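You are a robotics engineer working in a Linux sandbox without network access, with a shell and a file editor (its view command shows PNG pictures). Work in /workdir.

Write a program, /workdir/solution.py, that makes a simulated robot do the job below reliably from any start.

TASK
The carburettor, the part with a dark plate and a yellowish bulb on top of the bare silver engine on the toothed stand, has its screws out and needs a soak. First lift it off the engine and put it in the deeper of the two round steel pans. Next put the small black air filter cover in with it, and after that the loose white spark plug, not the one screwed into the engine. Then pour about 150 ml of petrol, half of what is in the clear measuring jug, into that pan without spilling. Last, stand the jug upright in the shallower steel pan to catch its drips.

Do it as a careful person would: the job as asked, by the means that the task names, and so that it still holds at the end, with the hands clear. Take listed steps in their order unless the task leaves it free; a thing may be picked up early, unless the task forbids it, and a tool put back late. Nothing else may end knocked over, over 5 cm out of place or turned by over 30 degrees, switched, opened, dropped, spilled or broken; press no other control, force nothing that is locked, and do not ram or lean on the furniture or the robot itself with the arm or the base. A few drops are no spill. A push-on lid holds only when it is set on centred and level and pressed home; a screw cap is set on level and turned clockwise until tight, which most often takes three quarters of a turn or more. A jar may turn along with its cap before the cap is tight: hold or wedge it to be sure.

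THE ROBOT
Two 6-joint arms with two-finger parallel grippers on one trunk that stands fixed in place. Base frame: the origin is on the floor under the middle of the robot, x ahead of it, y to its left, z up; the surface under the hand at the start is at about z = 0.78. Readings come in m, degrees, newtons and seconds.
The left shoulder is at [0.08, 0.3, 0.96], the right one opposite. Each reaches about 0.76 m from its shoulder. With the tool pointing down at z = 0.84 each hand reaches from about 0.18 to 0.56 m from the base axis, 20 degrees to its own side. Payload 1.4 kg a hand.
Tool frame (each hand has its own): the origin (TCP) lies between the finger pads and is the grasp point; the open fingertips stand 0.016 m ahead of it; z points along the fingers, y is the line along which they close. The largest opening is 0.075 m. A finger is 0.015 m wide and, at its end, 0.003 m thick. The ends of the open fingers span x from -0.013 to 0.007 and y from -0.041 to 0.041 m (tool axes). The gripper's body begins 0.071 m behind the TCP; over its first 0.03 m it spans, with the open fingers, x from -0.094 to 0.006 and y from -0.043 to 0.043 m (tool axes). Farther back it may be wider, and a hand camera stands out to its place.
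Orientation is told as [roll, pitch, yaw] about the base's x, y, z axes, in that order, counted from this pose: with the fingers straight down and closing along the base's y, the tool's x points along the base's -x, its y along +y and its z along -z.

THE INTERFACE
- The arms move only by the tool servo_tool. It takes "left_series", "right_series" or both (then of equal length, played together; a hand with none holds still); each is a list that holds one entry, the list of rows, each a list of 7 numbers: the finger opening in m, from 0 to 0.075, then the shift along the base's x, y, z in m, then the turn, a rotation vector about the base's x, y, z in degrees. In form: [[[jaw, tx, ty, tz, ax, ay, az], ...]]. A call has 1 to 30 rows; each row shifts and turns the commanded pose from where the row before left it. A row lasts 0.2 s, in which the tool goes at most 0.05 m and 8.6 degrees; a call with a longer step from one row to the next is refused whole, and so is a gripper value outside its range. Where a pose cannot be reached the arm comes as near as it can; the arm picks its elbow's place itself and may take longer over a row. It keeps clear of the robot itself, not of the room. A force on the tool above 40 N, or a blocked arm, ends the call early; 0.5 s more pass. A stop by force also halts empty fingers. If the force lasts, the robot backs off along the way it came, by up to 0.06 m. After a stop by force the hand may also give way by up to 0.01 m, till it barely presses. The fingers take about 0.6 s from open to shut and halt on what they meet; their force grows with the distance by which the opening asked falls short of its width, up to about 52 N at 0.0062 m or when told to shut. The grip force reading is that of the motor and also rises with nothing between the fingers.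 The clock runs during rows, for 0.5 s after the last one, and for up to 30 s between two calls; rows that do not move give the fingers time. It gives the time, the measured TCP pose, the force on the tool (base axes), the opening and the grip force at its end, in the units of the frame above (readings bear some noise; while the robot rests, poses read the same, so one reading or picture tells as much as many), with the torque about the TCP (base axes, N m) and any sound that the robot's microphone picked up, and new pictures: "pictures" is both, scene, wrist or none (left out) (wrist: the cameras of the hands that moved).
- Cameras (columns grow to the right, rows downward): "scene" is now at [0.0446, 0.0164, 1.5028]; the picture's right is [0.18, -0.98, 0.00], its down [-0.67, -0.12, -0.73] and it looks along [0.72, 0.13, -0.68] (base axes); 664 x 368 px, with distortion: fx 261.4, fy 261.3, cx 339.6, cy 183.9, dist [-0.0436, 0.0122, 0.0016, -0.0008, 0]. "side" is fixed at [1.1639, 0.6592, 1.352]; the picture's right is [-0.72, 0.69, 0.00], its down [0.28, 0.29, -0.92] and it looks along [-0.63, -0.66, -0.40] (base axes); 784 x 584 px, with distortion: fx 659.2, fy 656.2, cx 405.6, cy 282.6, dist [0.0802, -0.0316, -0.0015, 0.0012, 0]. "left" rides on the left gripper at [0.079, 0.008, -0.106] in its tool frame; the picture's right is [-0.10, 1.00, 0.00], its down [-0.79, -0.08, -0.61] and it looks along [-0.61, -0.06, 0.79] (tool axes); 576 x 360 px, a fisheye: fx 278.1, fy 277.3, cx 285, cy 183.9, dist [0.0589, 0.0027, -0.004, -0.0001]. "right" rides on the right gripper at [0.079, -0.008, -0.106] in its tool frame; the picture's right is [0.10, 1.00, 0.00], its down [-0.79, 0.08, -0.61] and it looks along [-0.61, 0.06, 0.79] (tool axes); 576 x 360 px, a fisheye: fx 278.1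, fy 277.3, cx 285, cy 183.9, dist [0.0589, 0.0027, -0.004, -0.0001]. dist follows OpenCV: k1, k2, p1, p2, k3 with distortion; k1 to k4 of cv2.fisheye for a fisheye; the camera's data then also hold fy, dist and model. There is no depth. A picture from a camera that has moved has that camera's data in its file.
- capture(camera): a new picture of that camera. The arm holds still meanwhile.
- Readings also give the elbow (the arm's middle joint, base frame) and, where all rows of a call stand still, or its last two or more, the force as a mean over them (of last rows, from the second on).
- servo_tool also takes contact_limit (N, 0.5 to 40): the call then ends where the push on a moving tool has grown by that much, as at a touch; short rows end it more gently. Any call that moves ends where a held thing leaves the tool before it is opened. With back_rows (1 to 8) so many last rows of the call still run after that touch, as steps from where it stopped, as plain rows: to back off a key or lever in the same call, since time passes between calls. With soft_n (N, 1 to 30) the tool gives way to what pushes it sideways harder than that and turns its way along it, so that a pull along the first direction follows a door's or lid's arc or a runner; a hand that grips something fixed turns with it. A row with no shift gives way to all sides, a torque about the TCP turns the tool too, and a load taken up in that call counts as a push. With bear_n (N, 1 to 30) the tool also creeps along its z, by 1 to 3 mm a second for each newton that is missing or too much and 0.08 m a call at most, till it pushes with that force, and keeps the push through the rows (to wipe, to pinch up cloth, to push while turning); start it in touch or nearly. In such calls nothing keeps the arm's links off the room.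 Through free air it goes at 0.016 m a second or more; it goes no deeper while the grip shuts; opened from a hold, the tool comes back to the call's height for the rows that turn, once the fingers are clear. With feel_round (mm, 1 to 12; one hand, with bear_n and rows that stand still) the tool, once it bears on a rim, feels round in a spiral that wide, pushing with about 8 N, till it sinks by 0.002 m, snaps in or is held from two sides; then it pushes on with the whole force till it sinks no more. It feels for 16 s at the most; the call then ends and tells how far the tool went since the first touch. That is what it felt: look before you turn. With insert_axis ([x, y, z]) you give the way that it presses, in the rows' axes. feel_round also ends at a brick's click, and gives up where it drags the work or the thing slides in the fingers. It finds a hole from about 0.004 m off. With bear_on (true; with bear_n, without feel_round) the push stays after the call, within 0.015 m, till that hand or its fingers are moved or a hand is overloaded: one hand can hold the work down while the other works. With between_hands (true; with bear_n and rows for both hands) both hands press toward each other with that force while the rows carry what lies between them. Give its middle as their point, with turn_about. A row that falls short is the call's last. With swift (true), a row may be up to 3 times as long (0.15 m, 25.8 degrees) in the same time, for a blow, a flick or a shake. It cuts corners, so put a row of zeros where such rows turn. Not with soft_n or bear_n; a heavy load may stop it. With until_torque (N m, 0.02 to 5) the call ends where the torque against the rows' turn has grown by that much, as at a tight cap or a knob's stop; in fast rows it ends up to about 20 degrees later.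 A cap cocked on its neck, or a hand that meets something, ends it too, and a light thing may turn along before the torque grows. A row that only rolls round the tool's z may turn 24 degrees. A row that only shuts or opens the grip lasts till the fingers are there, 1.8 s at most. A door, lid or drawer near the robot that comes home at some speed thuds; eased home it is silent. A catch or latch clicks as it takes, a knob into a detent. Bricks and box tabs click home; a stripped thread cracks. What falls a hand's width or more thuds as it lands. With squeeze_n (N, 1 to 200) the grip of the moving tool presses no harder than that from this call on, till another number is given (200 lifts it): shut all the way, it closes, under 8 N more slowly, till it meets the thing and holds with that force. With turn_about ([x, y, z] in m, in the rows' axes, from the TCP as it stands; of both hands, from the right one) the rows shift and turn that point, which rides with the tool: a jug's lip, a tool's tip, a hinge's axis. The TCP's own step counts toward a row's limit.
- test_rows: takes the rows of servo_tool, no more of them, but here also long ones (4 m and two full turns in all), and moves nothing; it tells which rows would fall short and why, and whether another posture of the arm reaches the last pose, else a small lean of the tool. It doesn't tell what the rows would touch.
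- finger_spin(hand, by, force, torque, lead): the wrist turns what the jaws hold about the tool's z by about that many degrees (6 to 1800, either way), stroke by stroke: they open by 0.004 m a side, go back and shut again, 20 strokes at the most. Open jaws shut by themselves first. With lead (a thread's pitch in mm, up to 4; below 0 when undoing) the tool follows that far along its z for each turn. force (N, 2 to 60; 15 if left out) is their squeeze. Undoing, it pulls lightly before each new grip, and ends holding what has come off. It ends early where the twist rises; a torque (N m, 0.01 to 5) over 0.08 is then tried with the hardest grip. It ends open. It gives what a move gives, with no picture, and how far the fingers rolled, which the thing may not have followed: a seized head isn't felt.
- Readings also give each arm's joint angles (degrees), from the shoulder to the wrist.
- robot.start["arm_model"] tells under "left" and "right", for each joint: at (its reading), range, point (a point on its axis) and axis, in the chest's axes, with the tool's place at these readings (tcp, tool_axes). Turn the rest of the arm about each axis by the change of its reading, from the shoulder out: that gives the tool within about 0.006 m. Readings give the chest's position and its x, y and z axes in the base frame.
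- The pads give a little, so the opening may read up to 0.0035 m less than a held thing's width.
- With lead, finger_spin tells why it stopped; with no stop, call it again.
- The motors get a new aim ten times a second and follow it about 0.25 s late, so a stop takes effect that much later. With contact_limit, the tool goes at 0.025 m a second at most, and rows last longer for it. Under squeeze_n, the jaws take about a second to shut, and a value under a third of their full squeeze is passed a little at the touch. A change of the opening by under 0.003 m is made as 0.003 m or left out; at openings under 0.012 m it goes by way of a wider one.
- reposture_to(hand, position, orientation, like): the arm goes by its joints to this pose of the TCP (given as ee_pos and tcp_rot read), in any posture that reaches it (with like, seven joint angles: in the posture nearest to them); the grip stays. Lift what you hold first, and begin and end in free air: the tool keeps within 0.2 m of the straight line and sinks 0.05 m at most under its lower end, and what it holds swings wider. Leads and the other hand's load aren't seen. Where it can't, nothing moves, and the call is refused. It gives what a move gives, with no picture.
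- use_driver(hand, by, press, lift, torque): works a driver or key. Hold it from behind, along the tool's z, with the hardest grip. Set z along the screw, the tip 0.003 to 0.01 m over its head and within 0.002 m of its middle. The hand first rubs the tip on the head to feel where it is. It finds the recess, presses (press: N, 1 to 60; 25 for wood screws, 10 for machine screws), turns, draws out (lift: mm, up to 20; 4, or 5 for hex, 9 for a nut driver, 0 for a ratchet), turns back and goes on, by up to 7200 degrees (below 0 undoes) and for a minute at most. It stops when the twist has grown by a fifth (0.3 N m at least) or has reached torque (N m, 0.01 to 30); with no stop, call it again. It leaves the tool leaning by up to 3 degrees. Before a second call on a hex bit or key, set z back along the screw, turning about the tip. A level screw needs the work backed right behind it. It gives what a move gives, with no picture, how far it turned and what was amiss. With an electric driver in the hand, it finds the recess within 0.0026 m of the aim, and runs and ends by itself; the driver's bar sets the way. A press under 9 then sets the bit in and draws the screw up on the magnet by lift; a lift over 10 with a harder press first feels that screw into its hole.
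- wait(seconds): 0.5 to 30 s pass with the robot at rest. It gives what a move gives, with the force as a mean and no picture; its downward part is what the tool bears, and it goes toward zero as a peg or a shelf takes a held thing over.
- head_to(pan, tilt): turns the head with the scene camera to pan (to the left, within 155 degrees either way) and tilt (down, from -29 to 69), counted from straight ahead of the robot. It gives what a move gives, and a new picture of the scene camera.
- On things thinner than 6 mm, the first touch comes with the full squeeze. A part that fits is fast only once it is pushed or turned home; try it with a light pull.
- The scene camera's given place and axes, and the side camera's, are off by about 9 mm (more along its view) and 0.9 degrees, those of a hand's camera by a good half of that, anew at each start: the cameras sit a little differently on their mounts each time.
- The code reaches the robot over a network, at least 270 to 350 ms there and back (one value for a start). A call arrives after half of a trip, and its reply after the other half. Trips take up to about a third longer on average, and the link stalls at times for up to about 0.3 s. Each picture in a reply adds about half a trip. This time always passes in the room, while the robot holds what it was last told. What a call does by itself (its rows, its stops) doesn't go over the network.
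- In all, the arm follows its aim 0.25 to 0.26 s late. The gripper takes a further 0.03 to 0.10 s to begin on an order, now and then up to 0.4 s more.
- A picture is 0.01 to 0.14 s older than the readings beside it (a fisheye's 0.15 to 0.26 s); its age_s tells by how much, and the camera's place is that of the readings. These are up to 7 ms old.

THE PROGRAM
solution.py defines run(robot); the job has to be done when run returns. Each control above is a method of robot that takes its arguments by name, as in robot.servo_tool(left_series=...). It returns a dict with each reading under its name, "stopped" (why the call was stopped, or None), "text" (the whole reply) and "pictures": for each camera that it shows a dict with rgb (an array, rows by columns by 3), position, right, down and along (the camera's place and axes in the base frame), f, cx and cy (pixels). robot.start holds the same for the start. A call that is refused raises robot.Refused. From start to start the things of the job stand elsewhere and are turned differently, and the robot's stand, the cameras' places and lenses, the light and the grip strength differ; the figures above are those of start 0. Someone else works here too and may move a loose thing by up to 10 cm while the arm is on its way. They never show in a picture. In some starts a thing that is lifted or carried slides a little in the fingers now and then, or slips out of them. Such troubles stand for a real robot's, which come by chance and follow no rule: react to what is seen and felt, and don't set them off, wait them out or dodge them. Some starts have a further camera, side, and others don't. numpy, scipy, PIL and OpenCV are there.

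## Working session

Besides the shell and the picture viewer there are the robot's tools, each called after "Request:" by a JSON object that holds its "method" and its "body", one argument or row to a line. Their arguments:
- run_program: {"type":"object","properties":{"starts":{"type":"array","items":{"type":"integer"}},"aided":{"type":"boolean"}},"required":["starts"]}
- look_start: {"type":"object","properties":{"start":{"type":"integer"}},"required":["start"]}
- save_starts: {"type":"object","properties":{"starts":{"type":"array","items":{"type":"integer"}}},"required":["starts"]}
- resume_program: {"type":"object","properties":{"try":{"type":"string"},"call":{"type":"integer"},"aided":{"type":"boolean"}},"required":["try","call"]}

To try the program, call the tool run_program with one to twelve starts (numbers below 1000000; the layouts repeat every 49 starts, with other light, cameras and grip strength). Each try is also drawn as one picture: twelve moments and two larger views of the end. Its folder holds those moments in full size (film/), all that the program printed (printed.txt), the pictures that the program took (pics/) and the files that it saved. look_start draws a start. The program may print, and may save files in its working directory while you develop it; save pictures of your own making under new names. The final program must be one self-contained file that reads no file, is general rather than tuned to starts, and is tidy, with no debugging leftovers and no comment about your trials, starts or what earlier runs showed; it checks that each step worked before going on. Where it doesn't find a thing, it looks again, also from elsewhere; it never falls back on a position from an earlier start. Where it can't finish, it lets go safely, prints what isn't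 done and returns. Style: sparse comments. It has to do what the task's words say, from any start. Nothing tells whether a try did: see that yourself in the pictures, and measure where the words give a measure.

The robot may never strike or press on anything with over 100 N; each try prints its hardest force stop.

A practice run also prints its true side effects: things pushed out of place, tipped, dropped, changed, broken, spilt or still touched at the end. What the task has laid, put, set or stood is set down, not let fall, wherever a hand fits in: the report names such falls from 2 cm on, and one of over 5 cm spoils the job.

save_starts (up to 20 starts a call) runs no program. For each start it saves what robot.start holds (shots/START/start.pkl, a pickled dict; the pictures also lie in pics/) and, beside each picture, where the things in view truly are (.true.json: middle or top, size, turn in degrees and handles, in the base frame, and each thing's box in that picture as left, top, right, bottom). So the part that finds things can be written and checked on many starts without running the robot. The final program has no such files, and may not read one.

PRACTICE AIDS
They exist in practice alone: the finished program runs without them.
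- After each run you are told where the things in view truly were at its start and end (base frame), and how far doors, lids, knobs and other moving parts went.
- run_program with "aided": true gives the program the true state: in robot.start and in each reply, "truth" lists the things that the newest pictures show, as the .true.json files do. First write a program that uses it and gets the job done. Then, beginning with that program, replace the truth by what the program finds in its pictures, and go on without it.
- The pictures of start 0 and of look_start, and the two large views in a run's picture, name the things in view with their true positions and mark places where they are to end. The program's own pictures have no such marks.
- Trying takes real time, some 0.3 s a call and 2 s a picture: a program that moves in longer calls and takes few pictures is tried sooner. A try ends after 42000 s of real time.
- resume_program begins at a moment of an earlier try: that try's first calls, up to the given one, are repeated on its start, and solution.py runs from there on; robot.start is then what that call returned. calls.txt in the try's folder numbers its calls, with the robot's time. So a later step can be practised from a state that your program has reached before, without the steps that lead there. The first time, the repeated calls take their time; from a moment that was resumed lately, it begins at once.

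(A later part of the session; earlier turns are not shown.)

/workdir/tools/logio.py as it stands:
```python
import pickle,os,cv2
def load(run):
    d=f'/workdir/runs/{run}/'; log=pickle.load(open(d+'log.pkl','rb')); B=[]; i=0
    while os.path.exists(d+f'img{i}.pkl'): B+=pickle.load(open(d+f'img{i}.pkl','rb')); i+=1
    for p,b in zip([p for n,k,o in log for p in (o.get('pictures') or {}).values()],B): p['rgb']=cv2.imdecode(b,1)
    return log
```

```bash
cd /workdir; cat exp/base.py exp/e8.py; cat exp/wrap.py tools/build.py tools/data.py
```

```text
ENGINE=[('box',(-0.061,-0.088,0.14),(0.058,0.072,0.245)),('box',(-0.045,-0.06,0.14),(0.05,0.06,0.268)),('rod',(0.016,0.06,0.19),(0.016,0.10,0.19),0.012),
 ('rod',(-0.021,0.07,0.238),(-0.098,0.031,0.228),0.008),('rod',(-0.098,0.031,0.228),(-0.144,-0.025,0.164),0.008)]
STAND=[('drum',0.095,(0.125,0.145)),('wall',(0.06,0.13),(0.105,0.0),0.014)]
NAMES={'carb':'carburettor','cover':'air filter cover','plug':'new spark plug','tin':'steel wash tin','dish':'screw dish','jug':'measuring jug'}
def TP(n):
    t=TRUTH[NAMES[n]]; T=pose(rot_z(t['yaw']),t['centre'][:2]+[t['foot_top_z'][0]])
    return T@pose(p=[-0.017,0,0]) if n=='jug' else T
def tell(*ns):
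    print('   ',*[f"{n} {t['centre']} {t['yaw']:.0f} {t['tilt']:.0f} {t['foot_top_z'][0]}" for n in ns for t in [TRUTH[NAMES[n]]]])
def aided_world():
    w=World(); E=TP('carb'); E[2,3]=BENCH
    w.things['engine']=(E,ENGINE); w.things['stand']=(E@pose(p=[0.01,0.005,0]),STAND)
    w.things['carb']=(TP('carb'),[('box',(-0.04,-0.055,0),(0.05,0.055,0.038))])
    w.things['tin']=(TP('tin'),[('wall',(0.0735,0.003),(0.080,0.054),0.0035)])
    w.things['dish']=(TP('dish'),[('wall',(0.067,0.003),(0.073,0.040),0.002)])
    w.things['jug']=(TP('jug'),[('drum',0.062,(0,0.145)),('box',(-0.072,-0.012,0.02),(0.104,0.012,0.145))])
    w.things['cover']=(TP('cover'),[('box',(-0.032,-0.041,0),(0.032,0.041,0.027))])
    w.things['plug']=(TP('plug'),[('drum',0.025,(0,0.02))])
    w.edge=TP('carb')[0,3]-0.222
    return w
SURVEY=[(25,0.42,0.99,0,8,0),(35,0.47,0.97,10,8,70),(20,0.50,1.03,0,28,-10),(30,0.38,1.0,-25,12,-70),(45,0.44,0.94,-15,0,30),(22,0.40,1.02,25,18,40),(28,0.42,0.97,-10,20,-45),(15,0.36,0.98,0,35,0)]
PARK={'left':pose(tool_axes(60,10),[0.2,0.52,1.03]),'right':pose(tool_axes(-60,10),[0.2,-0.52,1.03])}
def shoot(a,name):
    s=a.shoot(False); NOTES.append((name,len(LOG)-1)); return s
def startup(robot):
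    g=Rig(robot); w=aided_world()
    for a in(g.left,g.right):
        a.send(a.rows(a.read,[shifted(a.read,[-0.01,0,max(0.03,1.01-a.read[2,3])])],0.035,6)); w.travel(a,PARK[a.side])
    g.cal.overview=g.head_view(0,52); w=aided_world()
    for a,sg in((g.left,1),(g.right,-1)):
        for az,r,z,daz,lean,roll in SURVEY:
            if sg<0: az-=25
            for dz,dl in((0,0),(0,6),(0.03,12),(0.06,20)):
                T=pose(tool_axes(sg*(az+daz),lean+dl,sg*roll),np.r_[a.foot[:2],z+dz]+heading(sg*az)*r); q=g.cal.joints_for(a.side,T)
                if a.chain.room(q)>2 and w.clearance(a,q)[0]>0.045 and w.travel(a,T):
                    g.cal.shots[a.side].append(shoot(a,'survey')); break
        w.travel(a,PARK[a.side])
    print(g.cal.solve())
    return g,aided_world()
def best(w,a,cands,opening=None,skip=(),minroom=4,mingap=0.002,label=''):
    out=None
    if not cands: return None
    Q=a.cal.joints_for(a.side,np.array([c[1] for c in cands])); R=a.chain.room(Q).min(1); cost=np.array([c[0] for c in cands])+np.maximum(0,20-R)*0.5
    for k in np.argsort(cost):
        if R[k]<minroom: continue
        if out is not None and cost[k]>out[0]: break
        c=w.clearance(a,Q[k],opening,skip=skip).min()
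        if c<mingap: continue
        t=cost[k]+max(0,0.02-c)*400
        if out is None or t<out[0]: out=(t,cands[k][2])
    if out is None: print(label,'no best')
    return None if out is None else out[1]
def back(T,d): return T@pose(p=[0,0,-d])
def err(a,T): d=inv(T)@a.tool; return (d[:3,3]*1e3).round(1),np.degrees(rotvec(d[:3,:3])).round(1)
PLATE=np.array([(-0.0395,-0.033),(-0.037,-0.039),(-0.031,-0.0415),(0.014,-0.0415),(0.020,-0.039),(0.0225,-0.033),(0.0225,0.030),(0.020,0.037),(0.014,0.040),(0.002,0.040),(-0.008,0.036),(-0.030,0.016),(-0.0395,0.004)])
COV=np.array([(0.017,-0.041),(0.021,-0.036),(0.029,0),(0.032,0.02),(0.032,0.040),(-0.032,0.040),(-0.032,0.02),(-0.029,0),(-0.021,-0.036),(-0.017,-0.041)])
SOL={'carb':[('prism',PLATE,(0.029,0.037)),('box',(-0.01,-0.008,0),(0.0345,0.04,0.03)),('box',(0.033,0.004,0.006),(0.054,0.022,0.024)),('box',(-0.012,-0.058,0.02),(0.002,-0.04,0.034)),('box',(0.005,0.03,0.005),(0.039,0.05,0.025))],
 'cover':[('prism',COV,(0,0.014)),('box',(-0.0175,-0.03,0),(0.0175,0.04,0.026))],
 'plug':[('box',(-0.0235,-0.0095,0),(0.0235,0.0095,0.019))]}
def skin(solids,cell=0.005):
    u=np.arange(-0.11,0.111,cell/2); P=np.stack(np.meshgrid(u,u,np.arange(0,0.15,cell/2),indexing='ij'),-1).reshape(-1,3)
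    d=np.min([solid_distance(s,P) for s in solids],0); P=P[(d<=1e-4)&(d>-cell/2)]
    return P[np.unique(np.round(P/cell/1.4).astype(int),axis=0,return_index=True)[1]]
def hull(P):
    from scipy.spatial import ConvexHull
    return P[ConvexHull(P).vertices]
def fingers(op):
    out=[]
    for part in finger_outline(op)[:2]:
        a,b=np.triu_indices(len(part),1); out+=[part]+[part[a]+s*(part[b]-part[a]) for s in(0.2,0.4,0.6,0.8)]
    P=np.vstack(out); return P[np.unique(np.round(P/0.006).astype(int),axis=0,return_index=True)[1]]
CARB_AT=[0.006,-0.008,0]; COVER_AT=[0.006,-0.002,0]
def stow(w,a,n,H,opening):
    tin=w.things['tin'][0][:3,3]; cell=0.002; top=w.relief(tin,0.14,cell); top=ndimage.grey_dilation(top,footprint=np.hypot(*np.mgrid[-3:4,-3:4])<(1.6 if n=='plug' else 3.2))
    body=apply(H,skin(SOL[n])); mid=body.mean(0); P=np.vstack([body,fingers(opening)])-mid; C=[]
    u=np.arange(-0.06,0.061,0.003); XY=np.stack(np.meshgrid(u,u),-1).reshape(-1,2); XY=XY[np.hypot(*XY.T)<0.06]
    tilts=[(0,0)] if n=='carb' else [(x,y) for x in(0,-12,12,-25,25,-40,40) for y in(0,-12,12,-25,25,-40,40)]
    Rs=[(np.hypot(*t),rot_z(yaw)@rot(np.radians(t+(0,)))@H[:3,:3].T) for yaw in range(0,360,10 if n=='carb' else 20) for t in tilts]
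    room=a.chain.room(a.cal.joints_for(a.side,np.array([pose(R,tin+UP*0.05) for t,R in Rs])))
    for (t,R),r in zip(Rs,room):
        if r<3 or R[2,2]>-0.5: continue
        Q=P@R.T; ij=np.clip(np.round((Q[None,:,:2]+XY[:,None]+0.14)/cell).astype(int),0,len(top)-1)
        z=(top[ij[...,0],ij[...,1]]-Q[:,2]).max(1)+0.003; cost=z-BENCH+0.0002*t*(n=='cover')
        M=R@H[:3,:3]; at=XY+(R@(H[:3,3]-mid))[:2]
        if n=='carb': cost=cost+0.5*np.linalg.norm(at-(M@CARB_AT)[:2],axis=1)+0.00015*abs(wrap(bearing(M[:,1])+80))
        if n=='cover': cost=cost+0.5*np.linalg.norm(at+tin[:2]-apply(w.things['carb'][0],COVER_AT)[:2],axis=1)+0.01*abs(M[:,0]@w.things['carb'][0][:3,1])
        for k in np.argsort(cost)[:2]:
            T=pose(R,np.r_[tin[:2]+XY[k],z[k]]-R@mid); C.append((cost[k]*1000,[T,shifted(T,UP*0.07)],(T,(M.T@np.r_[at[k],0])[:2] if n=='carb' else apply(inv(w.things['carb'][0]),np.r_[at[k]+tin[:2],0])[:2],z[k]-BENCH)))
    C.sort(key=lambda c:c[0]); a.held=None
    T,xy,z=best(w,a,C[:200],opening,mingap=0.0,label='stow'); pass
    a.held=hull(body); return T
class Slip(Exception): pass
def stop(r):
    if r and 'left the tool' in r: raise Slip()
    if r: raise Trouble(r)
def go(w,a,T,m=0.025):
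    p=w.route(a,a.cal.joints_for(a.side,T),m)
    if p is not None and a.held is not None: print('   zmax',a.chain.forward(p)[:,2,3].max().round(2),len(p))
    stop('no route' if p is None else a.play(p))
def pick(w,a,n,G,opening,up=0.05,force=200,far=0.09,deep=0):
    a.grip(opening)
    for k in range(3):
        T=TP(n); go(w,a,back(T@G,far),0.02); shoot(a,n)
        if gap(T,TP(n))[0]<0.005:
            stop(a.slide(back(T@G,0.04+deep))); a.settle(back(T@G,0.04+deep),0.0015,0.6,4); shoot(a,n)
            if gap(T,TP(n))[0]<0.005: break
        print('MOVED',n,'hand',(a.tool[:3,3]-T[:3,3]).round(3)); a.slide(back(T@G,far)); w.things[n]=(TP(n),w.things[n][1]); return None
    if deep: stop(a.slide(back(T@G,deep),0.006)); shoot(a,n); a.grip(0.022)
    stop(a.slide(T@G,0.006)); a.settle(T@G,0.0015,0.7,6); shoot(a,n+' at')
    a.grip(0,squeeze_n=force); a.rig.call('wait',seconds=0.6); print(n,a.width,a.rig.now['time'])
    H=inv(a.tool)@T; del w.things[n]
    stop(a.slide(shifted(a.tool,UP*up),0.008)); shoot(a,n+' held'); inhand(a,n,H)
    return H
def inhand(a,n,H):
    t=TRUTH[NAMES[n]]; c=apply(a.tool@H,[0.017*(n=='jug'),0,{'carb':0.018,'cover':0.013,'plug':0.009,'jug':0.072}[n]])
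    d=(np.array(t['centre'])-c)*1e3
    if np.linalg.norm(d)>9: print('    off',d.round(0),'tilt',t['tilt'],'w',a.width)
def put(w,a,n,H,opening):
    for k in range(3):
        T=stow(w,a,n,H,opening); go(w,a,shifted(T,UP*0.07))
        a.settle(shifted(T,UP*0.07),0.002,0.6,3); shoot(a,n+' held'); a.rig.head_view(); inhand(a,n,H)
        D=TP('tin')@inv(w.things['tin'][0])
        if gap(TP('tin'),w.things['tin'][0])[0]<0.004: break
        print('MOVED tin')
        for m in ['tin']+list(SOL)[:list(SOL).index(n)]: w.things[m]=(D@w.things[m][0],w.things[m][1])
    stop(a.slide(shifted(T,UP*0.02),0.01)); a.settle(shifted(T,UP*0.02),0.0015,0.6,3)
    stop(a.slide(T,0.004)); a.settle(T,0.002,0.8,2)
    a.grip(opening); a.held=None; w.things[n]=(T@H,SOL[n])
    a.slide(shifted(T,UP*0.08),0.008); shoot(a,n+' in')
    tin=TP('tin')[:3,3]
    for daz,lean in((0,20),(0,28),(0,36)):
        T=aimed(tin+UP*0.02,0.22,bearing(tin-a.foot)+daz,lean); q=a.cal.joints_for('left',T)
        if a.chain.room(q)>2 and w.clearance(a,q)[0]>0.02 and w.travel(a,T,0.02): shoot(a,n+' in'); break
    tell(n)
def grasp_for(w,a,n,op):
    P=TP(n); tin=TP('tin')[:3,3]; b=bearing(tin-a.foot); C=[]
    if n=='carb':
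        for L in(35,40,45,50,55):
            G=pose(tool_axes(90,L),[-0.0085,-0.023,0.034])
            for az in np.arange(-50,51,10)+b:
                Q=pose(rot_z(az-90),tin+UP*0.007); C.append((abs(L-40)*0.3+abs(az+70)*0.05,[P@G,back(P@G,0.09),Q@G,shifted(Q@G,UP*0.09)],G))
        return best(w,a,C,op,skip=['carb','engine'],mingap=-0.003,label=n)
    need=next((L for L in range(30,60,5) if a.chain.room(a.cal.joints_for('left',pose(tool_axes(b,L),tin+UP*0.06)))>20),55)
    for flip in(0,180):
        for L in range(0,56,5):
            for t in(0,-5,5,-9,9):
                for d in(0,-12,12):
                    az=d+(90 if n=='cover' else 0); R=rot(heading(az)*math.radians(t))@tool_axes(az+flip,L)
                    low=(np.array([[x,y,0.016] for x in(-0.002,0.007) for y in(-op/2,op/2)])@R.T)[:,2].min()
                    G=pose(R,np.r_[np.array((0,0.004) if n=='cover' else (0.004,0))-(R@[0.002,0,0.008])[:2],0.003-low])
                    C.append((abs(L-need)*0.25+abs(t)*0.6+abs(d)*0.4,[P@G,back(P@G,0.09),shifted(P@G,UP*0.04)],(G,L,t,d)))
    r=best(w,a,C,op,skip=[n,'bench'],mingap=0.002,label=n); print('   grasp',r and r[1:]); return r and r[0]
def left_part(g,w):
    a=g.left
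    for n in SOL: w.things[n]=(TP(n),SOL[n])
    w.things['tin'][1].append(('drum',0.072,(0,0.004)))
    for n,op,opin in(('carb',0.075,0.072),('cover',0.075,0.07),('plug',0.04,0.027)):
        for attempt in range(4):
            try:
                w.things[n]=(TP(n),SOL[n]); G=grasp_for(w,a,n,op)
                if G is None: break
                H=pick(w,a,n,G,op)
                if H is None: continue
                put(w,a,n,H,opin); break
            except Slip:
                print('SLIP',n,'t',g.now['time'],'tcp',a.tool[:3,3].round(3)); a.held=None; a.grip(0.075); g.call('wait',seconds=1); w.travel(a,PARK['left']); g.head_view(); tell(n)
                t=TRUTH[NAMES[n]]; c=np.array(t['centre']); w.things[n]=(pose(p=c),[('drum',0.05,(-0.03,0.04))])
                for daz in(-40,0,40):
                    T=best(w,a,[(abs(L-15)*0.2+f*20,[T],T) for L in range(0,45,8) for f in(0.2,0.25,0.32) for T in[aimed(c,f,bearing(c-a.foot)+daz,L)]],mingap=0.02)
                    if T is not None and w.travel(a,T,0.02): shoot(a,n+' lost')
                if abs(t['tilt']-90*(n=='plug'))>15 or t['centre'][2]<0.7: break
    w.travel(a,PARK['left']); g.head_view()
SP=np.array([-0.0695,0,0.145]); ang=np.linspace(0,2*np.pi,12,endpoint=False)
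JP=np.vstack([np.c_[r*np.cos(ang),r*np.sin(ang),0*ang+z] for r,z in((0.047,0),(0.051,0.04),(0.055,0.09),(0.06,0.145))]+[[SP,[0.1,0,0.025]]])
a48=np.linspace(0,2*np.pi,36,endpoint=False)
JD=np.vstack([np.c_[r*np.cos(a48),r*np.sin(a48),0*a48+z] for z in np.linspace(0,0.145,20) for r in[0.047+0.013*z/0.145]]+[[SP]])
def tilt(w,tin,az,th):
    R=rot_z(az+180)@rot([0,-np.radians(th),0]); T=pose(R,np.r_[tin[:2],BENCH+0.25]-heading(az)*0.046-R@SP)
    for _ in range(12): T[2,3]-=w.distance(apply(T,JD),['jug','engine','stand','trunk','dish','plug','carb']).min()-0.012-0.01*max(0,1-th/40)
    return T
def follow(a,Ts,step,turn):
    stop(a.play(a.cal.joints_for(a.side,np.array(Ts)),step,turn))
def right_part(g,w):
    a=g.right; G=pose(tool_axes(90,60),[0.0955,0.01,0.062])
    def graspable(P):
        q=a.cal.joints_for('right',np.array([P@G,back(P@G,0.08),shifted(P@G,UP*0.08)])); r=a.chain.room(q).min()
        return r if r>8 and w.clearance(a,q,0.03,skip=['jug']).min()>0.01 else -1
    for stage in range(4):
        P=TP('jug')
        if graspable(P)>0: break
        D=np.arange(-240,241,10); good=np.array([graspable(P@pose(rot_z(d))) for d in D]); good=ndimage.minimum_filter1d(good,3); bst=None
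        for phi in(-130,-110,-90,-70,-50,50,70,90,110,130):
            for flip in(90,-90):
                for lean in(0,10,20,30):
                    Gp=pose(rot(heading(phi+90)*math.radians(5))@tool_axes(phi+flip,lean),heading(phi)*0.058+UP*0.137)
                    q=a.cal.joints_for('right',np.array([shifted(P@pose(rot_z(d))@Gp,UP*0.05) for d in D])); room=a.chain.room(q); lab=ndimage.label(room>4)[0]
                    if not lab[24]: continue
                    for k in np.nonzero(lab==lab[24])[0]:
                        lack=np.abs(D[good>0]-D[k]).min(); cost=lack+0.03*abs(D[k])-0.3*min(good[k],30)-0.3*min(room[min(k,24):max(k,24)+1].min(),15)+0.1*lean
                        if bst is None or cost<bst[0]: bst=(cost,Gp,D[k],phi,flip,lean,lack)
        print('turn',*bst[2:]); Gp,d=bst[1:3]; sol=w.things['jug'][1]
        H=pick(w,a,'jug',Gp,0.04,up=0.02,far=0.06)
        if H is None: continue
        follow(a,[shifted(P@pose(rot_z(s))@Gp,UP*0.018) for s in np.linspace(0,d,abs(d)//4+2)[1:]],0.02,4.5); shoot(a,'jug held')
        T=P@pose(rot_z(d))@Gp; a.slide(T,0.004); a.settle(T,0.002,0.8,3); a.grip(0.03); a.slide(back(T,0.06)); shoot(a,'jug'); tell('jug'); w.things['jug']=(TP('jug'),sol)
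    P=TP('jug'); tin=TP('tin')[:3,3]; dish=TP('dish')[:3,3]
    H=pick(w,a,'jug',G,0.04,up=0.085,far=0.08,deep=0.02)
    if H is None: return right_part(g,w)
    Hi=pose(rot([0,np.radians(2.5),0]),G[:3,3])@pose(G[:3,:3]); H=inv(Hi); a.held=apply(H,JP)
    az=best(w,a,[(abs(az-110)*0.1,[tilt(w,tin,az,th)@Hi for th in(0,20,40,55,65,72,80)],az) for az in range(60,181,10)],mingap=0.002,label='pour'); print('   az',az)
    follow(a,line(a.tool,tilt(w,tin,az,0)@Hi),0.015,4); a.settle(tilt(w,tin,az,0)@Hi,0.002,0.6,3); shoot(a,'jug held'); g.head_view(); inhand(a,'jug',H)
    if gap(TP('tin'),w.things['tin'][0])[0]>0.004: print('MOVED tin'); tin=TP('tin')[:3,3]; w.things['tin']=(TP('tin'),w.things['tin'][1])
    follow(a,[tilt(w,tin,az,th)@Hi for th in np.arange(3,37,3)],0.02,3); shoot(a,'jug tilted'); g.head_view(); inhand(a,'jug',H)
    print('   tilt est',round(math.degrees(math.acos((a.tool@H)[2,2])),1),TRUTH[NAMES['jug']]['tilt'],a.width)
    follow(a,[tilt(w,tin,az,th)@Hi for th in np.arange(33,-1,-3)],0.02,3); g.call('wait',seconds=2); shoot(a,'jug held')
    for k in range(2):
        dish=TP('dish')[:3,3]; w.things['dish']=(TP('dish'),w.things['dish'][1]); o=unit((dish-a.foot)*[1,1,0])
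        D=best(w,a,[(t,[shifted(D,UP*z) for z in(0.002,0.07)],D) for y in range(-200,20,5) for t in(0,5,10,14) for D in [pose(rot(np.cross(o,UP)*math.radians(t))@rot_z(y),dish+UP*(0.016+0.047*math.sin(math.radians(t)))-o*0.0008*t)@Hi]],mingap=-0.002,minroom=1,label='dish')
        follow(a,line(a.tool,shifted(D,UP*0.07)),0.015,4); a.settle(shifted(D,UP*0.07),0.002,0.6,3); shoot(a,'jug held'); g.head_view(); inhand(a,'jug',H)
        if np.linalg.norm(TP('dish')[:3,3]-dish)<0.004: break
        print('MOVED dish')
    a.slide(D,0.005); a.settle(D,0.002,0.8,3); shoot(a,'jug held'); a.grip(0.024); a.held=None; a.slide(back(D,0.08),0.008); shoot(a,'jug in'); tell('jug')
    w.things['jug']=(TP('jug'),[('drum',0.062,(0,0.145)),('box',(-0.072,-0.012,0.02),(0.104,0.012,0.145))]); w.travel(a,PARK['right']); g.head_view()
def main(robot):
    g,w=startup(robot)
    for f in(left_part,right_part):
        try: f(g,w)
        except (Trouble,Slip) as e:
            print('TROUBLE',repr(e),g.now['time']); a=g.left if f is left_part else g.right; a.held=None; a.grip(0.075); a.slide(shifted(a.tool,UP*0.05)); w.travel(a,PARK[a.side]); g.head_view()
import pickle, traceback
np.set_printoptions(precision=4,suppress=True,linewidth=170)
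LOG=[]; TRUTH={}; NOTES=[]
class Spy:
    def __init__(s,r):
        s.r=r; s.start=r.start; s.Refused=r.Refused; LOG.append(('start',{},r.start)); s.upd(r.start)
    def upd(s,o):
        for t in o.get('truth') or []: TRUTH[t['name']]=t
    def __getattr__(s,n):
        f=getattr(s.r,n)
        def g(**kw):
            o=f(**kw); o['real']=time.time(); LOG.append((n,kw,o)); s.upd(o)
            if o.get('stopped'): print(f'   [{len(LOG)-1}] stopped:',o['stopped'][:200])
            return o
        return g
_run=globals().get('run')
def run(robot):
    t=time.process_time(); t0=time.time()
    try: (globals().get('main') or _run)(Spy(robot))
    except Exception: print(traceback.format_exc())
    finally:
        P=[p for n,k,o in LOG for p in (o.get('pictures') or {}).values()]; B=[cv2.imencode('.png',np.asarray(p.pop('rgb'),np.uint8))[1] for p in P]
        for i in range(0,len(B),40): pickle.dump(B[i:i+40],open(f'img{i//40}.pkl','wb'))
        pickle.dump(LOG,open('log.pkl','wb')); pickle.dump(NOTES,open('notes.pkl','wb')); print('cpu',round(time.process_time()-t),'real',round(time.time()-t0))
import sys,re,glob
def body(f):
    return ''.join(l for l in open(f) if not re.match(r'from [a-z]_\w+ import \*',l)).strip('\n')
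parts=[body(f) for f in sorted(glob.glob('/workdir/src/[a-z]_*.py'))]
if len(sys.argv)>1:
    parts.append(body('/workdir/exp/wrap.py'))
    parts+=[body(f'/workdir/exp/{n}.py') for n in sys.argv[1:] if n!='log']
open('/workdir/solution.py','w').write('\n\n\n'.join(parts)+'\n')
import logio,copy
from tcal import *
from f_things import *
from shapes import crop,draw,circle
NAMES={'carb':'carburettor','cover':'air filter cover','plug':'new spark plug','tin':'steel wash tin','dish':'screw dish','jug':'measuring jug'}
RUNS=[f'016_start{s}' for s in(0,6,8,10,11,12,13,14,15,16,18,30)]
def TP(v,n):
    t=v.truth[NAMES[n]]; T=pose(rot_z(t['yaw']),t['centre'][:2]+[t['foot_top_z'][0]])
    return T@pose(p=[-0.0155,0,0]) if n=='jug' else T
def data(run):
    f=f'/workdir/runs/{run}/views.pkl'
    if os.path.exists(f):
        c,S=pickle.load(open(f,'rb')); log=logio.load(run)
        for v in S: v.rgb=list(log[v.i][2]['pictures'].values())[0]['rgb']
        return c,S
    log,c=setup(run); notes={i:n for n,i in pickle.load(open(f'/workdir/runs/{run}/notes.pkl','rb'))}
    S=[];T={}; last=None
    for i,(n,k,o) in enumerate(log):
        for t in o.get('truth') or []: T[t['name']]=t
        if 'left_ee_pos' in o: last=o
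        if i==0 or not o.get('pictures'): continue
        h=list(o['pictures'])[0]
        if h in SIDES: v=mkshot(dict(last,pictures=o['pictures']),h); v.name=notes.get(i,'shot')
        else: v=View(o['pictures'][h]); v.name='head'
        v.truth=dict(T); v.fresh=[t['name'] for t in o.get('truth') or []]; v.i=i; v.now={k:x for k,x in last.items() if k.startswith(('left_','right_','time'))}; S.append(v)
        if v.name=='survey': c.shots[h].append(v)
    c.overview=next(v for v in S if v.name=='head'); c.solve()
    for v in S:
        if v.name=='head': c.place(v)
        elif v.name!='survey': c.link(v,0.002,0.012); v.good=c.refine(v)
    c.maps={}; keep=[v.rgb for v in S]
    for v in S: v.rgb=None
    pickle.dump((c,S),open(f,'wb'))
    for v,k in zip(S,keep): v.rgb=k
    return c,S
def bgr(v,g=0.75,flip=True):
    im=(255*(v.rgb[...,::-1]/255)**g).astype(np.uint8)
    return (im[::-1,::-1] if flip and v.fisheye else im).copy()
if __name__=='__main__':
    for run in sys.argv[1:]:
        c,S=data(run); print(run,len(S)); show(c)
COL={0:(0,255,0),1:(255,128,0),2:(0,255,255),3:(255,0,255)}
def overlay(v,sh,T,half=None,size=380,gamma=0.65,label='',stretch=False,sp=0.002):
    im,pr=crop(v,apply(T,sh.middle),half or sh.radius*1.25,size,gamma,stretch); rows=sh.marks(apply(inv(T),v.eye),sp*sh.radius/0.05)
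    for k in(1,0,2,3):
        for p in pr(apply(T,rows[rows[:,6]==k,:3])):
            x,y=np.round(p).astype(int)
            if 0<=x<size-1 and 0<=y<size-1: im[y:y+2,x:x+2]=COL[k]
    cv2.putText(im,f'{v.i} {v.name} {label}',(3,14),0,0.45,(0,255,255),1); return im
def TT(v,n):
    T=TP(v,n)
    if n=='plug': T[2,3]=v.truth[NAMES[n]]['centre'][2]; T=T@pose(rot([0,np.pi/2,0]))
    return T
def diff(T,T0,sh):
    return np.r_[(apply(T,sh.middle)-apply(T0,sh.middle))*1e3,np.degrees(rotvec(T[:3,:3]@T0[:3,:3].T))].round(1)
```

View /workdir/start0/pics/000_scene.png

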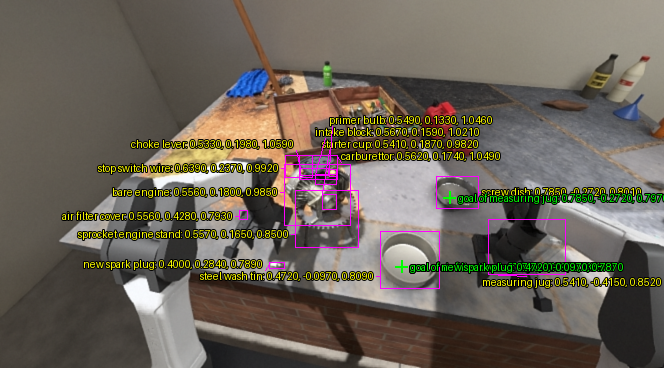

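View /workdir/start0/pics/000_side.png

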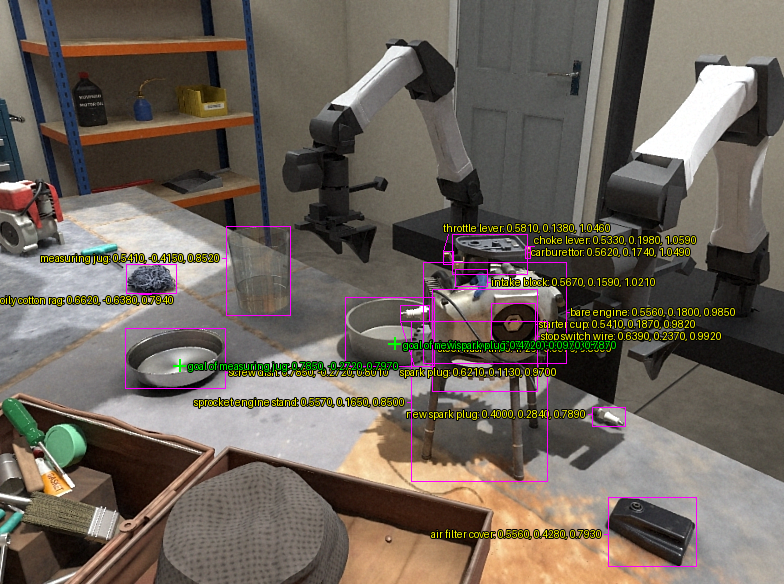

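```bash
cd /workdir; for f in tools/{f1,f2,g1,g2,h1,s4,s5,s6,inh,tops,mont,par}.*; do echo "### $f"; cat $f; done; echo $PYTHONPATH; ls runs/016_start0; ls v | wc -l
```

```text
### tools/f1.py
from fake import *
a=fake('right',0.02)

T=truth(0)

SP=np.array([-0.0695,0,0.145])
ang=np.linspace(0,2*np.pi,12,endpoint=False)
JP=np.vstack([np.c_[r*np.cos(ang),r*np.sin(ang),0*ang+z] for r,z in((0.047,0),(0.051,0.04),(0.055,0.09),(0.06,0.145))]+[[SP,[0.1,0,0.025]]])
def tilt(tin,az,th):
    R=rot_z(az+180)@rot([0,-np.radians(th),0]); 
    h=max(0.1, 0.14*np.cos(np.radians(th))**1.3+0.075)
    return pose(R,np.r_[tin[:2],BENCH+h]-heading(az)*0.025-R@SP)
for name,gaz in(('A',180),('B+',90),('B-',-90)):
  for L in(45,55,65,75,85):
    G=pose(tool_axes(gaz,L),[0.095,0,0.11]); held=apply(inv(G),JP); res=[]
    for s in STARTS:
        T=truth(s); w=aided_world(T); tin=np.array(T['steel wash tin']['centre']); dish=np.array(T['screw dish']['centre'])
        best=-99;bz=0
        for az in range(-180,180,10):
            q=a.cal.joints_for('right',np.array([tilt(tin,az,th)@G for th in(0,20,40,55,65,72,80)]))
            r=a.chain.room(q).min()
            if r>best and r>0 and w.clearance(a,q,held=held).min()>0.008: best=r;bz=az
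        bd=-99
        for az in range(-180,180,10):
            q=a.cal.joints_for('right',np.array([pose(rot_z(az),np.r_[dish[:2],BENCH+z])@G for z in(0.012,0.06)]))
            r=a.chain.room(q).min()
            if r>bd and r>0 and w.clearance(a,q).min()>0.008: bd=r
        res.append((best,bd,bz))
    res=np.array(res); print(name,L,'pour',np.sort(res[:,0])[[0,1,3,8,19]].round(),'dish',np.sort(res[:,1])[[0,1,3,8,19]].round(),'az',np.percentile(res[:,2],[10,50,90]))
### tools/f2.py
from fake import *
a=fake('right',0.035); l=fake('left')
for s in STARTS:
    T=truth(s); w=aided_world(T); j=T['measuring jug']; p=np.r_[j['centre'][:2],BENCH]-heading(j['yaw'])*0.017
    o=f"{s:2d} r={np.linalg.norm((p-a.foot)[:2]):.2f} yaw {j['yaw']:+4.0f} "
    for L in (60,70):
        G=pose(tool_axes(90,L),[0.095,0,0.10]); ok=[]
        for y in range(-270,90,10):
            A=pose(rot_z(y),p)@G; q=a.cal.joints_for('right',np.array([A,A@pose(p=[0,0,-0.06]),shifted(A,UP*0.08)]))
            if a.chain.room(q).min()>10 and w.clearance(a,q).min()>0.01: ok.append(y)
        o+=f"L{L}: {(ok[0],ok[-1],len(ok)) if ok else None} "
    d=np.array(T['screw dish']['centre']); o+=f"dish r={np.linalg.norm((d-a.foot)[:2]):.2f} "
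    for L in (60,70):
        G=pose(tool_axes(90,L),[0.095,0,0.10]); bd=-99
        for az in range(-180,180,5):
            q=a.cal.joints_for('right',np.array([pose(rot_z(az),np.r_[d[:2],BENCH+z])@G for z in(0.012,0.06)]))
            r=a.chain.room(q).min()
            if r>bd and r>0 and w.clearance(a,q).min()>0.008: bd=r
        o+=f"{bd:.0f} "
    t=np.array(T['steel wash tin']['centre']); o+=f"| tin r={np.linalg.norm((t-l.foot)[:2]):.2f} b={bearing(t-l.foot):.0f} "
    for L in (30,40,50):
        ok=[]
        for az in range(-130,40,10):
            q=l.cal.joints_for('left',np.array([pose(tool_axes(az,L),np.r_[t[:2],BENCH+z]) for z in(0.038,0.12)]))
            if l.chain.room(q).min()>8 and w.clearance(l,q,skip=['tin','bench']).min()>0.01: ok.append(az)
        o+=f"{(ok[0],ok[-1]) if ok else None}"
    print(o)
### tools/g1.py
from shapes import *
c,S=loadrun(sys.argv[1]); show(c)
PL=np.array([(-0.0395,-0.033),(-0.037,-0.039),(-0.031,-0.0415),(0.014,-0.0415),(0.020,-0.039),(0.0225,-0.033),(0.0225,0.030),(0.020,0.037),(0.014,0.040),(0.002,0.040),(-0.008,0.036),(-0.030,0.016),(-0.0395,0.004)])
ims=[]
for v in [v for v in S if v.name=='carb']:
    t=v.truth['carburettor']; T=tpose(t); print(v.good,(v.own[3:]*1e3).round(1),apply(inv(T),v.tool[:3,3]),t['centre'],t['yaw'])
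    im,pr=crop(v,np.array(t['centre']),0.07,size=520,gamma=0.55)
    for z in(0.037,0.029): draw(im,pr(apply(T,np.c_[PL,np.full(len(PL),z)])))
    for part in finger_outline(v.opening)[:2]: draw(im,pr(apply(v.tool,part[:5])),(0,0,255),dots=True)
    ims.append(im)
mont(ims,'v/a.png',3)
log=pickle.load(open(f'runs/{sys.argv[1]}/log.pkl','rb'))
for i in range(46,67):
    n,k,o=log[i]
    if n=='servo_tool': print(i,len(k['left_series'][0]),np.sum(k['left_series'][0],0)[1:].round(4),o['left_ee_pos'],o['left_tcp_rot'],o['left_contact_force'],o['left_width'])
print(np.array(log[65][1]['left_series'][0])[:10].round(3))
### tools/g2.py
from shapes import *
c,S=loadrun('007_start30')
ims=[]
for v in [v for v in S if v.name in('carb in','carb held')]:
    t=v.truth['carburettor']; p=np.array(t['centre'])
    if v.inside(v.project(p),20): ims.append(crop(v,p,0.085,size=400,gamma=0.7)[0])
c,S=loadrun('006_start30')
for v in [v for v in S if v.name=='carburettor'][:8]: ims.append(crop(v,np.array(v.truth['carburettor']['centre']),0.075,size=400,gamma=0.6)[0])
mont(ims[:12],'v/a.png',4)
### tools/h1.py
from fake import *
log=pickle.load(open('runs/007_start30/log.pkl','rb')); h='left'; ch=CH[h]
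cmd=readpose(log[0][2],h); qc0=ch.solve(cmd); qm0=np.radians(log[0][2][h+'_joint angles'])[Kinematics.JOINTS]
for i,(n,k,o) in enumerate(log[:65]):
    if n!='servo_tool' or h+'_series' not in k: continue
    for r in k[h+'_series'][0]: cmd=pose(rot(np.radians(r[4:]))@cmd[:3,:3],cmd[:3,3]+r[1:4])
    qc=ch.solve(cmd); qm=np.radians(o[h+'_joint angles'])[Kinematics.JOINTS]
    if i>8: print(f'{i:3d}',' | '.join(f'{a:6.1f}{b:6.1f}{c:5.1f}' for a,b,c in zip(np.degrees(qc-qc0),np.degrees(qm-qm0),np.degrees(qm-qc))))
    qc0,qm0=qc,qm
### tools/s4.py
from shapes import *
import warnings; warnings.simplefilter('ignore')
def edge_img(v):
    g=np.log(v.rgb.astype(np.float32)+12).mean(2)
    return np.abs(cv2.GaussianBlur(g,(0,0),0.7)-cv2.GaussianBlur(g,(0,0),1.6)).clip(0,0.03)
def plane(V,name,fn,u0,u1,w0,w1,k=3500,edges=True,step=0.01):
    U,W=np.meshgrid(np.arange(u0,u1,1/k),np.arange(w1,w0,-1/k)); ims=[]
    for v in V:
        px=v.project(apply(tpose(v.truth[name],0.78),fn(U,W)))
        im=sample(np.dstack([edge_img(v)/0.02*255]*3) if edges else v.rgb,px,cv2.INTER_CUBIC).astype(float)
        im[~v.inside(px)|(sample(v.clear(),px,cv2.INTER_NEAREST)==0)]=np.nan; ims.append(im)
    im=np.nan_to_num(np.nanmean(ims,0)).clip(0,255).astype(np.uint8)[...,::-1].copy()
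    for a in np.arange(np.ceil(u0/step)*step,u1,step):
        for b in np.arange(np.ceil(w0/step)*step,w1,step):
            big=abs(a/0.05-round(a/0.05))<1e-6 and abs(b/0.05-round(b/0.05))<1e-6
            cv2.circle(im,(int(round((a-u0)*k)),int(round((w1-b)*k))),3 if big else 1,(0,0,255) if abs(a)+abs(b)<1e-6 else (0,255,255),-1)
    return im
if __name__=='__main__':
  ims=[]
  for run in sys.argv[1:]:
    c,S=loadrun(run); V=[v for v in S if v.name=='measuring jug']; print(len(V),V[0].truth['measuring jug'])
    ims.append(plane(V,'measuring jug',lambda U,W:np.dstack([U,W,0*U+0.144]),-0.1,0.1,-0.075,0.075))
    ims.append(plane(V,'measuring jug',lambda U,W:np.dstack([U,0*U,W]),-0.1,0.1,-0.0,0.15))
  mont(ims,'v/a.png',2)
### tools/s5.py
from shapes import *
import warnings; warnings.simplefilter('ignore')
def grads(v):
    g=np.log(v.rgb.astype(np.float32)+12).mean(2); g=cv2.GaussianBlur(g,(0,0),0.7)
    return np.dstack([cv2.Sobel(g,cv2.CV_32F,1,0)/8,cv2.Sobel(g,cv2.CV_32F,0,1)/8])
def prof(V,name,off,r0,r1,z0,z1,k=6000):
    R,Zz=np.meshgrid(np.arange(r0,r1,1/k*2),np.arange(z1,z0,-1/k*2)); acc=np.zeros(R.shape); n=np.zeros(R.shape)
    for v in V:
        G=grads(v); T=tpose(v.truth[name],0.78); m=v.clear()
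        for a in np.linspace(0,2*np.pi,60,endpoint=False):
            P=lambda a: v.project(apply(T,np.dstack([off+R*np.cos(a),R*np.sin(a),Zz])))
            px=P(a); t=P(a+0.01)-px; t/=np.linalg.norm(t,axis=-1,keepdims=True); g=sample(G,px)
            ok=v.inside(px)&(sample(m,px,cv2.INTER_NEAREST)>0)
            acc+=ok*np.minimum(np.abs(g[...,0]*t[...,1]-g[...,1]*t[...,0]),0.06); n+=ok
    im=acc/np.maximum(n,1); im=(255*(im-im.min())/(im.max()-im.min())).astype(np.uint8); im=cv2.cvtColor(cv2.resize(im,None,fx=2,fy=2),cv2.COLOR_GRAY2BGR)
    for a in np.arange(r0,r1,0.005):
        for b in np.arange(z0,z1,0.005):
            big=abs(a/0.01-round(a/0.01))<1e-6 and abs(b/0.01-round(b/0.01))<1e-6
            cv2.circle(im,(int(round((a-r0)*k)),int(round((z1-b)*k))),2 if big else 0,(0,255,255),-1)
    return im
ims=[]
for run in('006_start1','006_start9','006_start30'):
    c,S=loadrun(run); ims.append(prof([v for v in S if v.name=='steel wash tin'],'steel wash tin',0,0.05,0.09,-0.01,0.07))
c,S=loadrun('006_start1'); ims.append(prof([v for v in S if v.name=='screw dish'],'screw dish',0,0.04,0.08,-0.01,0.07))
for run in('006_start1','006_start9','006_start30'):
    c,S=loadrun(run); ims.append(prof([v for v in S if v.name=='measuring jug'],'measuring jug',-0.017,0.03,0.07,-0.01,0.07))
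mont(ims,'v/a.png',7)
### tools/s6.py
from shapes import *
ims=[]
def overlay(im,pr,T):
    C=np.array([0.010,0.001,0])
    for z,r in((0.14,0.085),(0.0,0.11)): draw(im,pr(apply(T,circle(r,z)+C)),(0,255,0))
    lo,hi=(-0.061,-0.088,0.14),(0.058,0.072,0.27)
    for z in(lo[2],hi[2]): draw(im,pr(apply(T,[[lo[0],lo[1],z],[hi[0],lo[1],z],[hi[0],hi[1],z],[lo[0],hi[1],z]])),(0,0,255))
    for a in range(0,360,30):
        p=pr(apply(T,C+heading(a)*0.11)); cv2.putText(im,str(a),tuple(p.astype(int)),0,0.4,(0,255,255),1)
    draw(im,pr(apply(T,[[-0.021,0.07,0.238],[-0.096,0.027,0.225],[-0.144,-0.025,0.164]])),(255,0,255),False)
M,mok,poses=pickle.load(open('map.pkl','rb'))
for run,idx in(('009_start9',(58,77,83)),('007_start30',(16,))):
    c,S=loadrun(run); t=S[0].truth['carburettor']; T=tpose(t,0.78)
    V=[v for v in S if v.i in idx and v.inside(v.project(apply(T,[0,0,0.1])),5)]+[c.overview]
    for v in V:
        im,pr=crop(v,apply(T,[0,0,0.12]),0.2,size=560,gamma=0.8); overlay(im,pr,T); ims.append(im)
for s in(0,27):
    v=View(pickle.load(open(f'shots/{s}/start.pkl','rb'))['pictures']['side']); v.pose=poses[s,'side']; T=tpose(truth(s)['carburettor'],0.78)
    im,pr=crop(v,apply(T,[0,0,0.12]),0.2,size=560,gamma=0.8); overlay(im,pr,T); ims.append(im)
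mont(ims[:9],'v/a.png',3)
### tools/inh.py
import logio
from tcal import *
np.set_printoptions(suppress=True)
run,name,h=sys.argv[1:4]; log=logio.load(run); last=None
for i,(n,k,o) in enumerate(log):
    if h+'_ee_pos' not in o or i==0: continue
    t=[t for t in o.get('truth') or [] if t['name']==name]
    if not t: continue
    T=readpose(o,h); rel=apply(inv(T),t[0]['centre'])*1e3
    if (o[h+'_grip_force']>5 or last) and np.linalg.norm(rel)<160:
        print(i,n[:5],len((k.get(h+'_series') or [[]])[0]),o['time'],o[h+'_ee_pos'],'rel',rel.round(0),'tilt',t[0]['tilt'],'w',o[h+'_width'],'F',o[h+'_grip_force'],'STOP' if o['stopped'] else ''); last=o[h+'_grip_force']>5
### tools/tops.py
from dev import *
M,mok,poses=pickle.load(open('map.pkl','rb'))
def top(name,z,cams,half=0.06,res=0.0003):
    u=np.arange(-half,half,res); ims=[]
    for (s,c),T in poses.items():
        if c not in cams: continue
        st=pickle.load(open(f'shots/{s}/start.pkl','rb')); v=View(st['pictures'][c]); v.pose=T
        t={t['name']:t for t in json.load(open(f'shots/{s}/pics/000_{c}.true.json'))['things']}.get(name)
        if not t: continue
        X,Y=np.meshgrid(u,-u); P=np.stack([X,Y,0*X],-1)@rot_z(t['yaw']).T+[t['centre'][0],t['centre'][1],z]
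        px=v.project(P).astype(np.float32)
        if v.inside(px).all(): ims.append(cv2.remap(v.rgb,px[...,0],px[...,1],cv2.INTER_CUBIC))
    im=np.median(ims,0); im=(255*(im/255)**0.7).astype(np.uint8)[...,::-1].copy()
    for k in np.arange(-half,half+1e-6,0.01):
        p=int(round((k+half)/res)); L=12 if abs(k)>1e-6 else 30
        for a,b in(((p,0),(p,L)),((0,p),(L,p)),((p,399),(p,399-L)),((399,p),(399-L,p))): cv2.line(im,a,b,(0,255,255),1)
    cv2.putText(im,f'{name} z={z} n={len(ims)}',(40,45),0,0.45,(0,255,0),1)
    return im
mont([top('carburettor',1.067,['side']),top('carburettor',1.065,['scene']),top('air filter cover',0.783,['side']),top('air filter cover',0.795,['side']),top('air filter cover',0.805,['side']),top('new spark plug',0.789,['side','scene'])],'v/a.png',3)
### tools/mont.py
import sys,cv2,numpy as np
def mont(files,out,cols=2,scale=1.0,crop=None,label=True):
    ims=[]
    for f in files:
        im=cv2.imread(f) if isinstance(f,str) else f
        if crop: im=im[crop[1]:crop[3],crop[0]:crop[2]]
        im=cv2.resize(im,None,fx=scale,fy=scale,interpolation=cv2.INTER_CUBIC if scale>1 else cv2.INTER_AREA)
        if label and isinstance(f,str): cv2.putText(im,'/'.join(f.split('/')[-3:]).replace('pics/',''),(3,12),0,0.42,(0,255,255),1)
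        ims.append(im)
    h=max(i.shape[0] for i in ims); w=max(i.shape[1] for i in ims)
    rows=(len(ims)+cols-1)//cols
    M=np.zeros((h*rows,w*cols,3),np.uint8)
    for k,i in enumerate(ims):
        M[(k//cols)*h:(k//cols)*h+i.shape[0],(k%cols)*w:(k%cols)*w+i.shape[1]]=i
    cv2.imwrite(out,M)
if __name__=='__main__':
    import argparse
    p=argparse.ArgumentParser(); p.add_argument('files',nargs='+'); p.add_argument('-o',default='/workdir/v/m.png'); p.add_argument('-c',type=int,default=2); p.add_argument('-s',type=float,default=1); p.add_argument('--crop',type=int,nargs=4)
    a=p.parse_args(); mont(a.files,a.o,a.c,a.s,a.crop)
### tools/par.sh
#!/bin/bash
export OMP_NUM_THREADS=1 OPENBLAS_NUM_THREADS=1; f=$1; shift
python $f 0 "$@" >/tmp/o0 2>&1 & python $f 1 "$@" >/tmp/o1 2>&1; wait
if grep -q Traceback /tmp/o0 /tmp/o1; then cat /tmp/o0 /tmp/o1; else sort -k2,2 -s /tmp/o0 /tmp/o1; fi
calls.txt
film
film.png
img0.pkl
img1.pkl
log.pkl
notes.pkl
pics
printed.txt
solution.py
views.pkl
5
```

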